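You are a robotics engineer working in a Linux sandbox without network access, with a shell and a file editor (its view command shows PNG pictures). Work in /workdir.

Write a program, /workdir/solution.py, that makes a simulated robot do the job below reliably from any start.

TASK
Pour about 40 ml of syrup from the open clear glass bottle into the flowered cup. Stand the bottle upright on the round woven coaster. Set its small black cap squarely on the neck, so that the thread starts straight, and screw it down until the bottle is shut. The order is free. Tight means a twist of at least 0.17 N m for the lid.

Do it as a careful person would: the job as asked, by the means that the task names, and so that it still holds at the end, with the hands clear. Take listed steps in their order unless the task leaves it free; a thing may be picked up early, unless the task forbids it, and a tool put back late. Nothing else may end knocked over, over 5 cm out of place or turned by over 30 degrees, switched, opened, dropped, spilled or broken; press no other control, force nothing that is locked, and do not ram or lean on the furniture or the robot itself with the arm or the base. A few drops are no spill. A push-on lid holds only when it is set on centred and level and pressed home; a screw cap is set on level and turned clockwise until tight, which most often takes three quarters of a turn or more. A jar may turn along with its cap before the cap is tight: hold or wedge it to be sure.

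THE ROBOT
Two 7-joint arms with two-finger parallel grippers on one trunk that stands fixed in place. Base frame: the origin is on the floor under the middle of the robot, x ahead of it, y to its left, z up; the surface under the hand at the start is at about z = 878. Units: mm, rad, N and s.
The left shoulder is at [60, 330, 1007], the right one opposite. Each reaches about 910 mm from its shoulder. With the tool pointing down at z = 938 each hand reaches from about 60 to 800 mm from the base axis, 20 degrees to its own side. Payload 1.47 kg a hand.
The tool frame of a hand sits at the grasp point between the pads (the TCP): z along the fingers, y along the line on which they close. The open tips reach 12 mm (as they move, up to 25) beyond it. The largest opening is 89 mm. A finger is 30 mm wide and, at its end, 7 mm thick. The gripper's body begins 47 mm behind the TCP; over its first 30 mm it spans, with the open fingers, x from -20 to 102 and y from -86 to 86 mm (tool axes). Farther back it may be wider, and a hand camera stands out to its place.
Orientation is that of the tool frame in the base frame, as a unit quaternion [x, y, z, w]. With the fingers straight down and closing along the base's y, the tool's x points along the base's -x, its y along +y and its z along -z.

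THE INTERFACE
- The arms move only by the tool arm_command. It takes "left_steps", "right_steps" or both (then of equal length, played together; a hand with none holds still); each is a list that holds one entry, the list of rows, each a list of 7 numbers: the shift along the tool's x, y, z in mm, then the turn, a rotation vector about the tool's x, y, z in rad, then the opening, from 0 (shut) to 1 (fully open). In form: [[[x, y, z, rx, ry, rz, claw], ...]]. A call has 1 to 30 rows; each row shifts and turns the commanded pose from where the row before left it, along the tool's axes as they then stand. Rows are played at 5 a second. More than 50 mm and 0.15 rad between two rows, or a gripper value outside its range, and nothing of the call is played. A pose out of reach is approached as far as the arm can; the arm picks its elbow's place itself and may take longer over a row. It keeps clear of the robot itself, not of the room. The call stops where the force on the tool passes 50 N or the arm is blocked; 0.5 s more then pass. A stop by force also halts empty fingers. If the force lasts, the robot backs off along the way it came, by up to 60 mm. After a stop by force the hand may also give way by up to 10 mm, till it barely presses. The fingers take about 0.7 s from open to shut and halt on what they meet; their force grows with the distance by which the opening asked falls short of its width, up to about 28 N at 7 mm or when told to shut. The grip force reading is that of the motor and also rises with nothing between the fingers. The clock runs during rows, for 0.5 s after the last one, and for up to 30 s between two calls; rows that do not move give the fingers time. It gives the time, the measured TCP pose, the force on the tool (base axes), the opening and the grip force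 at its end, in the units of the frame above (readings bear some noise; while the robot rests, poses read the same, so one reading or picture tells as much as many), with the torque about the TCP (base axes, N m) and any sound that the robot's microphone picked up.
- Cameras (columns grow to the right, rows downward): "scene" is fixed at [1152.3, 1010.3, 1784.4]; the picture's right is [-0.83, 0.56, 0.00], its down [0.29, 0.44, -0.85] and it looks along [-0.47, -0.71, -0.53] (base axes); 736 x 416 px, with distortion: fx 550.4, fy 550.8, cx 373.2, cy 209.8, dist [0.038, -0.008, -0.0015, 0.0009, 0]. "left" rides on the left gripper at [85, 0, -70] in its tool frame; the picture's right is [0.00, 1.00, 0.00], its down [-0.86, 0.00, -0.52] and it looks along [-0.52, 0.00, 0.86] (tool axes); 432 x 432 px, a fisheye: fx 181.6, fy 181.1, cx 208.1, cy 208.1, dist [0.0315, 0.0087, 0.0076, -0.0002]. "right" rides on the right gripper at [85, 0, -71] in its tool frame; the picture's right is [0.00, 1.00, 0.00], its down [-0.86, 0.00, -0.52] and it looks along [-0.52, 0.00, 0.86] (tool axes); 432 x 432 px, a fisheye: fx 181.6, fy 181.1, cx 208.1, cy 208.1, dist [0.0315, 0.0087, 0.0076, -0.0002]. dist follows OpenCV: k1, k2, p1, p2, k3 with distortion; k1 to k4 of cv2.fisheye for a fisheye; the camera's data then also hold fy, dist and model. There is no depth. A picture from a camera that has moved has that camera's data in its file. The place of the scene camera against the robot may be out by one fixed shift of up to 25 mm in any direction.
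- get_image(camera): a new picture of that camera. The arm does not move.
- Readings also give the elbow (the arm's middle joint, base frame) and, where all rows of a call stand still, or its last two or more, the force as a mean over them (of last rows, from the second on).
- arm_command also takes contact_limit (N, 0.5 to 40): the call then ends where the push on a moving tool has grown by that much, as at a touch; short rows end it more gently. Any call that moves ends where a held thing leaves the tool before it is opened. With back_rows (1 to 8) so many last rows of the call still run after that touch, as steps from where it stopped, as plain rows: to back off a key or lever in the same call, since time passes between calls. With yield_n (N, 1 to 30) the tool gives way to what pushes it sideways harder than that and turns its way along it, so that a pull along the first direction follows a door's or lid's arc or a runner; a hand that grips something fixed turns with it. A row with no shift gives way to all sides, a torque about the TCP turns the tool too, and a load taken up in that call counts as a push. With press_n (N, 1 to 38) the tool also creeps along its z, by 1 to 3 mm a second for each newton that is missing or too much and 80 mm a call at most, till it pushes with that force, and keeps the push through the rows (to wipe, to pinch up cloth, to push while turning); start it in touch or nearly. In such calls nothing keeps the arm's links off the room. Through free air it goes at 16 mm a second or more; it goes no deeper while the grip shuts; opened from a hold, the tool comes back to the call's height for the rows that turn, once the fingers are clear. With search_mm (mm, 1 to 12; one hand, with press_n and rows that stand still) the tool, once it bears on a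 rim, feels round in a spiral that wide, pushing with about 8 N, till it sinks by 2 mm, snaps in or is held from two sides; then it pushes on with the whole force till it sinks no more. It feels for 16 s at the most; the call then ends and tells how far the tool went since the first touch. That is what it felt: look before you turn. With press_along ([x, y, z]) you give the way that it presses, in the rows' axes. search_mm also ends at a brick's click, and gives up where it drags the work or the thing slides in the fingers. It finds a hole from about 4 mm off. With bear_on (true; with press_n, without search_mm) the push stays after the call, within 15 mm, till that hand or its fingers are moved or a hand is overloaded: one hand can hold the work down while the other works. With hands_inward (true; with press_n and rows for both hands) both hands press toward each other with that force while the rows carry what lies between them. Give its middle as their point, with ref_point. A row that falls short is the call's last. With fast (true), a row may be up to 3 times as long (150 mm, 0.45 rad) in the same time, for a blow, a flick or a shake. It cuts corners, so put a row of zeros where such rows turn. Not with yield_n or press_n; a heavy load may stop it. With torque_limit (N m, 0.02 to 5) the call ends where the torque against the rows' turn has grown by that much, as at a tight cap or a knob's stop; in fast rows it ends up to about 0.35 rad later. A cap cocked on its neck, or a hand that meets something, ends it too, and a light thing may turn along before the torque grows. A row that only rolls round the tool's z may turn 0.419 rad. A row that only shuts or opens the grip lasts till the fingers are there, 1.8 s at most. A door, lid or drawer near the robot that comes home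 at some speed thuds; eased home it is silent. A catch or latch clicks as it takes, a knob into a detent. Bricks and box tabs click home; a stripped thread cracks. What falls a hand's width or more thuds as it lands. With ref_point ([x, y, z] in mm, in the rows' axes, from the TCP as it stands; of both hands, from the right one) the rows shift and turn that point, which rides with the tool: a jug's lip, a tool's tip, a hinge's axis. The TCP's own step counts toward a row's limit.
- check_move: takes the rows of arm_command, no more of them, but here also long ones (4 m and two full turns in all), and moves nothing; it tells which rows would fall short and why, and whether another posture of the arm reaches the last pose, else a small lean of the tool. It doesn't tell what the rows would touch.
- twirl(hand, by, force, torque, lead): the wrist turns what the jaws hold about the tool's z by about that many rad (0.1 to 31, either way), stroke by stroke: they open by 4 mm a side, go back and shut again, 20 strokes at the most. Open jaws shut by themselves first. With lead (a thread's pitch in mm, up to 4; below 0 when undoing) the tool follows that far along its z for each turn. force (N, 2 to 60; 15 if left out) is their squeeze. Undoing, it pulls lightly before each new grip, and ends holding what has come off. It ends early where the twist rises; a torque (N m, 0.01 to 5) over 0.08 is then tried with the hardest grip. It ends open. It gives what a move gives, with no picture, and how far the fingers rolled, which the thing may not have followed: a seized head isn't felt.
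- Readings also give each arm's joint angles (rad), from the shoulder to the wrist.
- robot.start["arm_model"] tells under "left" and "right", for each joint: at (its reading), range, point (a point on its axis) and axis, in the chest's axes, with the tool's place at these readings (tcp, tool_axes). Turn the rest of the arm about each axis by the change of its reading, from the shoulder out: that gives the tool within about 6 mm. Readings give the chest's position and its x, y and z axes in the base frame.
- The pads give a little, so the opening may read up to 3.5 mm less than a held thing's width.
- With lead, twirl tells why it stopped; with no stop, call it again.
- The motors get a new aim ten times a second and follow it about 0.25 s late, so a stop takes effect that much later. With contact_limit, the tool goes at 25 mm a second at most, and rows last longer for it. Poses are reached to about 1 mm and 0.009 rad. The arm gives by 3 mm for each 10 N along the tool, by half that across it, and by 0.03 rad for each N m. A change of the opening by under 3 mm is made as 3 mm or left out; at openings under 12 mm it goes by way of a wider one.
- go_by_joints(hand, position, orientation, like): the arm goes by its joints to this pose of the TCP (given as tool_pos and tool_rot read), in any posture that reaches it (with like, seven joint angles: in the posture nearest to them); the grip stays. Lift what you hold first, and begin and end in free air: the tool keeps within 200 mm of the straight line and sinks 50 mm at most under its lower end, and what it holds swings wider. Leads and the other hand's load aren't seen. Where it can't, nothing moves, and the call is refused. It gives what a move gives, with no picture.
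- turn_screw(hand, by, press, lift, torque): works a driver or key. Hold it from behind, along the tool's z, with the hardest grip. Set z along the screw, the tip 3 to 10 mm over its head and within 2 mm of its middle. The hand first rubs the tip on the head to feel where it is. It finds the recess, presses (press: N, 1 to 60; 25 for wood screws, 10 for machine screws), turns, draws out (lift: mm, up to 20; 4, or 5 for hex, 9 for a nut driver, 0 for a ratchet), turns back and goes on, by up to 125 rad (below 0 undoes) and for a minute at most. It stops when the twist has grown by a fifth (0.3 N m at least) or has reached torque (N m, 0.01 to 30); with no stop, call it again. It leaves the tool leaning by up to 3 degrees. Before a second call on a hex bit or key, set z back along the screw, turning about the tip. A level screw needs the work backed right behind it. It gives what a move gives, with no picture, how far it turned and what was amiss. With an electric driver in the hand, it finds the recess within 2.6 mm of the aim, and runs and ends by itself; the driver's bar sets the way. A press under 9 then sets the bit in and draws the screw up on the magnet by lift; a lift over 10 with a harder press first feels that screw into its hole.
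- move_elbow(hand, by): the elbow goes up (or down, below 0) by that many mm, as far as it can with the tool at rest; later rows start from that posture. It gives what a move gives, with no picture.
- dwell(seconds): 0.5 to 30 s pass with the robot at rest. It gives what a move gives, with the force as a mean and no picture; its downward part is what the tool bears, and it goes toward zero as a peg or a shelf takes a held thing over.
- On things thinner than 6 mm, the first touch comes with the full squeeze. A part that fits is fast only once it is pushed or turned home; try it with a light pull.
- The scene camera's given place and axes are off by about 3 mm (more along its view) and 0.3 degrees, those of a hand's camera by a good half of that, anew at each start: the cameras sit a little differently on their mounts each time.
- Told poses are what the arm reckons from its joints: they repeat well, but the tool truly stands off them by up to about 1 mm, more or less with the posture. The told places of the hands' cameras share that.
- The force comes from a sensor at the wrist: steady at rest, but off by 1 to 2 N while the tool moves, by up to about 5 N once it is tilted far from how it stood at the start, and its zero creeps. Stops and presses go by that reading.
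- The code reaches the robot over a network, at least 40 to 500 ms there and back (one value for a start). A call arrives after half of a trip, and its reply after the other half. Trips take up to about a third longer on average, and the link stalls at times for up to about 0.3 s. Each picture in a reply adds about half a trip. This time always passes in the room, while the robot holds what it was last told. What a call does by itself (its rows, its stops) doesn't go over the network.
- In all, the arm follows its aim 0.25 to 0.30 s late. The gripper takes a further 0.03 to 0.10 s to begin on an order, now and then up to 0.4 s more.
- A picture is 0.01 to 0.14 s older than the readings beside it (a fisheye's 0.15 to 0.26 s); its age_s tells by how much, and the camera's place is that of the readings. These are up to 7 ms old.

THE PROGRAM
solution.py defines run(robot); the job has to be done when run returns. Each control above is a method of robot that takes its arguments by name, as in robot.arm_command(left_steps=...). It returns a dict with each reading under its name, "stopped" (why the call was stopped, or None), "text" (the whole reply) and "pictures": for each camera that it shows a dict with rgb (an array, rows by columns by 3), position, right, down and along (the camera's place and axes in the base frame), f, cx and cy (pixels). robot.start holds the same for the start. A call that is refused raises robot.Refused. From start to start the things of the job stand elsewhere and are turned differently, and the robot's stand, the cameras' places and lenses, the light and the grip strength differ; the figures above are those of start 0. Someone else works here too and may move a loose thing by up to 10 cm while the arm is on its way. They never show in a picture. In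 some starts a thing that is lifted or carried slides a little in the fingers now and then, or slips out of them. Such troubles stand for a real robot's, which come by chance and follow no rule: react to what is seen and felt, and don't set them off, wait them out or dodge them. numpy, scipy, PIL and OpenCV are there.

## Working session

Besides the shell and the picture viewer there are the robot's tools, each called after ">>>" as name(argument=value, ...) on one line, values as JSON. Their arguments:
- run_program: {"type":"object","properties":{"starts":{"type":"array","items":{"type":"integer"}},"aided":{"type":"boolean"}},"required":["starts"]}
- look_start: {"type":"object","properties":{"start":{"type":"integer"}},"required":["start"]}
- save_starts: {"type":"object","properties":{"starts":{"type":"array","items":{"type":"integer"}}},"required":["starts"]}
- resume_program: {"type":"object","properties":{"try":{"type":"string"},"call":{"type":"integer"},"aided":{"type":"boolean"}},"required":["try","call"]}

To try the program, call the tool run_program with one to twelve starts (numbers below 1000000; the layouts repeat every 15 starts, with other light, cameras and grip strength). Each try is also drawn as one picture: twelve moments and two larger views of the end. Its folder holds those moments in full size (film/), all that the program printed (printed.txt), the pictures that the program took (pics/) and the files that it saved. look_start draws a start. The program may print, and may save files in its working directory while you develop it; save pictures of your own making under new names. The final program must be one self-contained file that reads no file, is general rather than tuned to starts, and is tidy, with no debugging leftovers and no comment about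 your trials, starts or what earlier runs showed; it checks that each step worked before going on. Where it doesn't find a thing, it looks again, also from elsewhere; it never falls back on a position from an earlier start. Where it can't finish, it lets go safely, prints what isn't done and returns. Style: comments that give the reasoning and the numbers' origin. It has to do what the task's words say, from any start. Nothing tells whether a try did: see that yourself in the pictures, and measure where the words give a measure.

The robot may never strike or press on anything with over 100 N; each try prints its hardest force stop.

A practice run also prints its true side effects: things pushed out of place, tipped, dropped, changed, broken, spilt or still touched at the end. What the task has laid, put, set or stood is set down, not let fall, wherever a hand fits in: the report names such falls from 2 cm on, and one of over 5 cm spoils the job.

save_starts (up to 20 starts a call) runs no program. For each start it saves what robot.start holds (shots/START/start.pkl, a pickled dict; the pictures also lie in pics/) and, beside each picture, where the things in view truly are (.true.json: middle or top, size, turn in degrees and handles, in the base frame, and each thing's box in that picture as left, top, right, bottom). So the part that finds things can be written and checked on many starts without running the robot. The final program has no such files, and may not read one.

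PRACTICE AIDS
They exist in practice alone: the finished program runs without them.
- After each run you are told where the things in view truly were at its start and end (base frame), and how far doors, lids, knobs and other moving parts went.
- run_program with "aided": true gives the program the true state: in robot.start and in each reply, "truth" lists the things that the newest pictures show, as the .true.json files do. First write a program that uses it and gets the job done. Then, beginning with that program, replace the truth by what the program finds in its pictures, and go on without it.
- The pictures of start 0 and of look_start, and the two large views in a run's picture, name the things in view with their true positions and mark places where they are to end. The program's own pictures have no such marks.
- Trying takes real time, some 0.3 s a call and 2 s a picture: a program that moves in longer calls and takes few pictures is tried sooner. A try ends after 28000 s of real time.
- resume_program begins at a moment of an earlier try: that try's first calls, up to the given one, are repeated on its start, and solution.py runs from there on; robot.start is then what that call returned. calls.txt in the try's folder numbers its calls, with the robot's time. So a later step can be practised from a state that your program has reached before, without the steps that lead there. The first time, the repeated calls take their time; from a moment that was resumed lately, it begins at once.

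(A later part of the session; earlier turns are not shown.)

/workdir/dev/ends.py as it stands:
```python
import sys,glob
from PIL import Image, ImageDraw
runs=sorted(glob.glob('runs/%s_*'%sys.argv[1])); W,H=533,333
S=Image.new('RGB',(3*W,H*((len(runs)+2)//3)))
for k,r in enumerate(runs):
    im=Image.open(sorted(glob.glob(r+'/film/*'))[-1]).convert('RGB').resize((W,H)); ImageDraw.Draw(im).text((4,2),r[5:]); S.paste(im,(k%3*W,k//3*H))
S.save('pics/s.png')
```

View /workdir/runs/047_start528785/film.png

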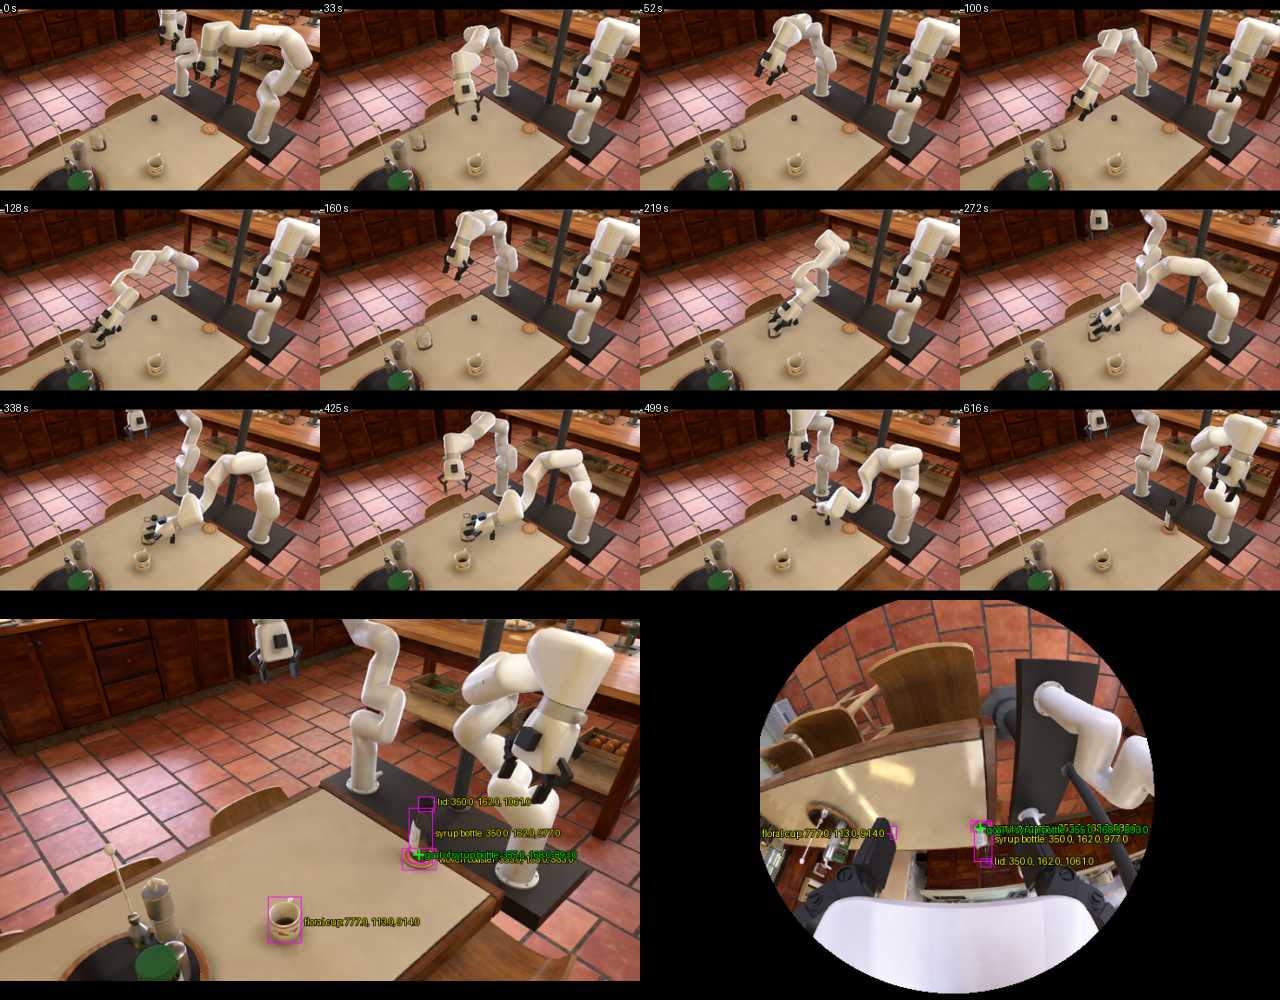

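```bash
cd /workdir && python3 dev/ends.py 047 && ls runs/047_start528785/pics | grep png | tr '\n' ' '; cat dev/v.py
```

```text
000_left.png 000_right.png 000_scene.png 007_left.png 013_right.png 021_right.png 026_right.png 034_right.png 046_right.png 050_right.png 053_right.png 060_right.png 068_right.png 074_right.png 077_right.png 086_right.png 090_right.png 095_right.png 106_right.png 109_right.png 113_right.png 119_right.png 132_right.png 137_right.png 145_left.png 148_left.png 151_left.png 158_left.png 169_left.png 172_left.png 176_left.png 181_left.png 183_right.png 188_right.png 202_left.png 205_left.png 208_left.png 214_left.png 216_right.png 219_right.png 228_left.png 231_left.png 235_left.png 240_left.png 242_right.png 245_right.png 254_left.png 257_left.png 260_left.png 267_right.png 273_left.png 283_left.png 289_right.png 297_right.png 304_right.png 307_right.png 323_right.png 329_left.png 334_left.png 339_left.png exec(open('/workdir/dev/lib.py').read())
fs=sorted(glob.glob(sys.argv[1]+'/pics/*.png'))[int(sys.argv[2]):][:int(sys.argv[3])]
show([label(cv2.imread(f)[:,:,::-1],f.split('/')[-1]) for f in fs],4)
```

View /workdir/pics/s.png

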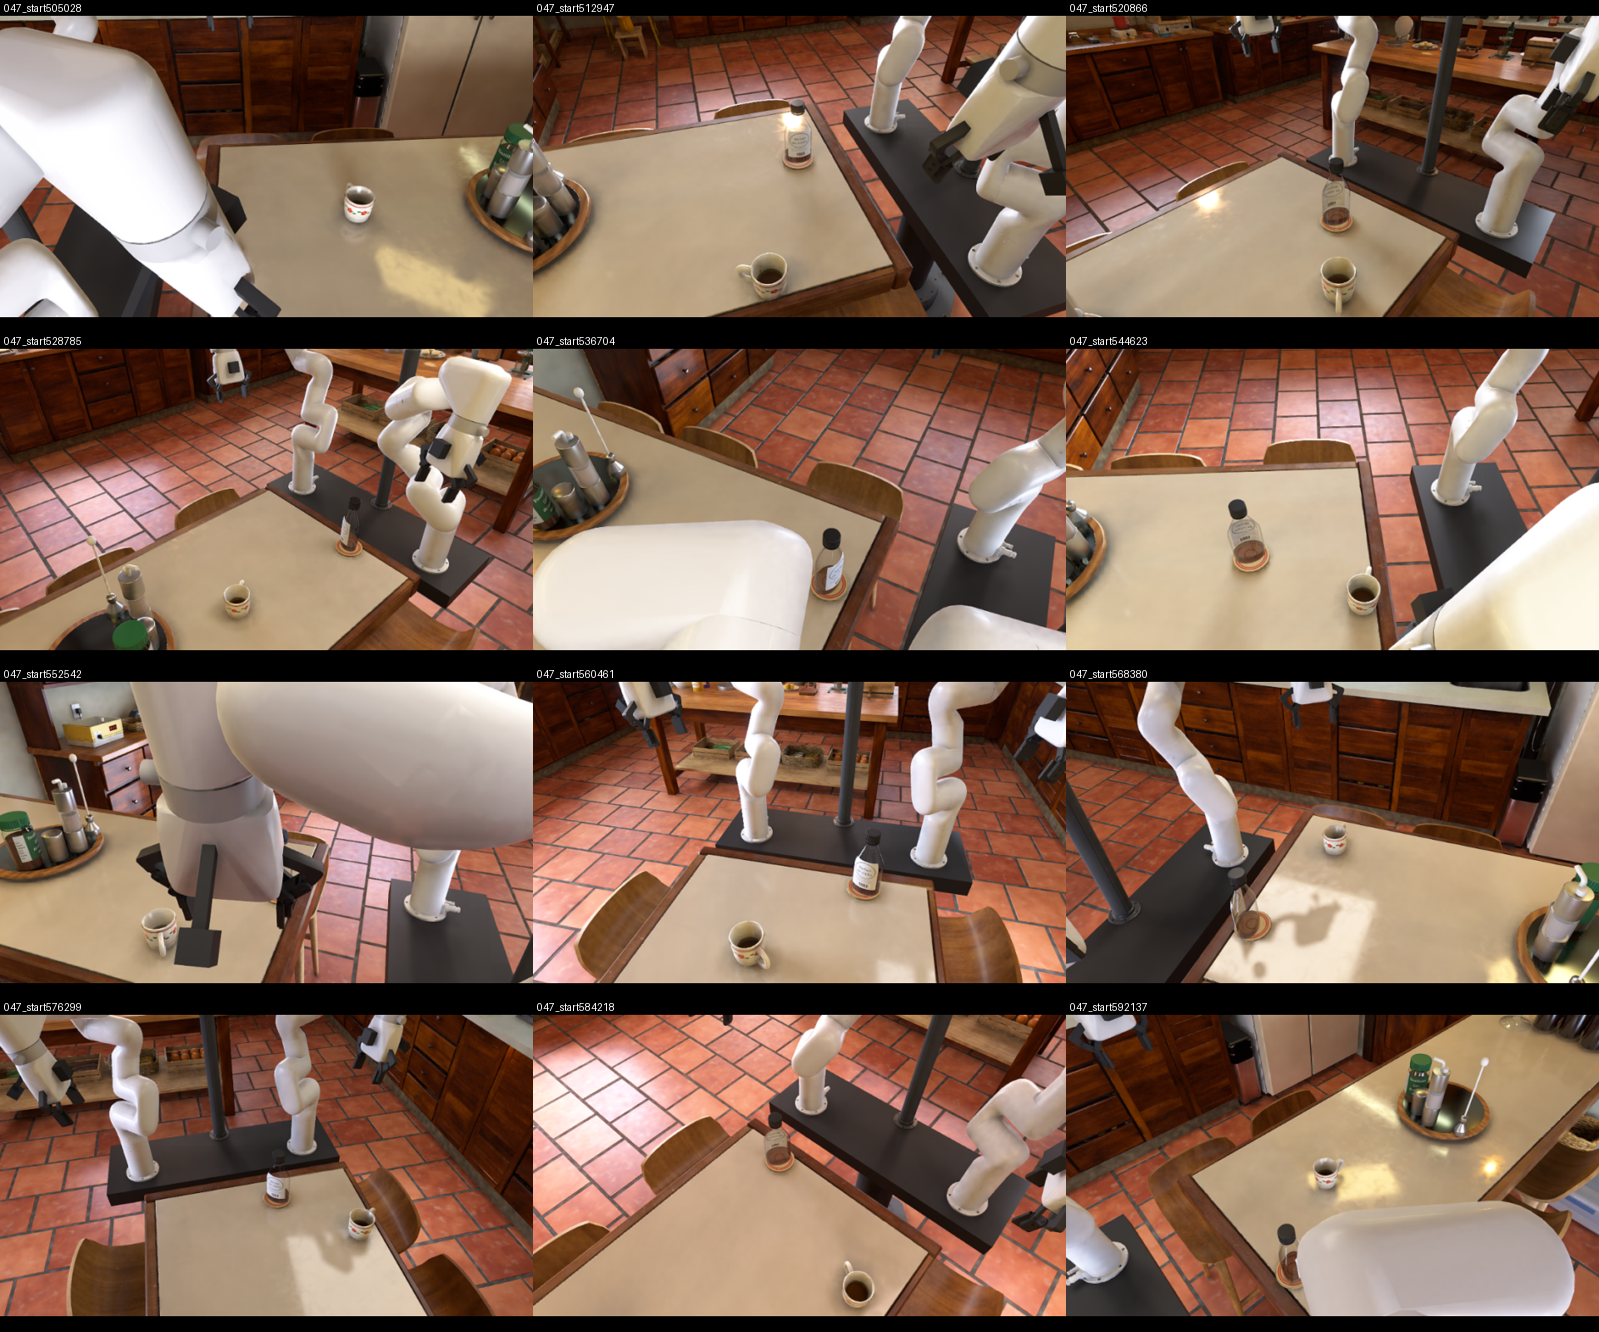

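```bash
cd /workdir && cmp solution.py runs/047_start592137/solution.py && cmp solution.py runs/046_start410000/solution.py && echo same; grep -n -i -E "open\(|pickle|truth|debug|trial|earlier run|practice|start [0-9]|imwrite|TODO" solution.py; python3 -m pyflakes solution.py 2>&1 | head; awk 'length>120' solution.py | wc -l; wc -l solution.py
python3 - <<'EOF'
import glob,re
d=[];sl=0;mid=0
for f in sorted(glob.glob('runs/04[67]_*/printed.txt')):
    t=open(f).read(); d.append(float(re.findall(r'([\d.]+) ml poured',t)[-1])); sl+='slid' in t; mid+='held up' in t; assert 'Done.' in t and 'tight after' in t
print(len(d),min(d),max(d),'slid in',sl,'mid-carry',mid)
EOF
```

```text
same
python3.13: No module named pyflakes
0
1833 solution.py
24 37.7 43.4 slid in 10 mid-carry 3
```

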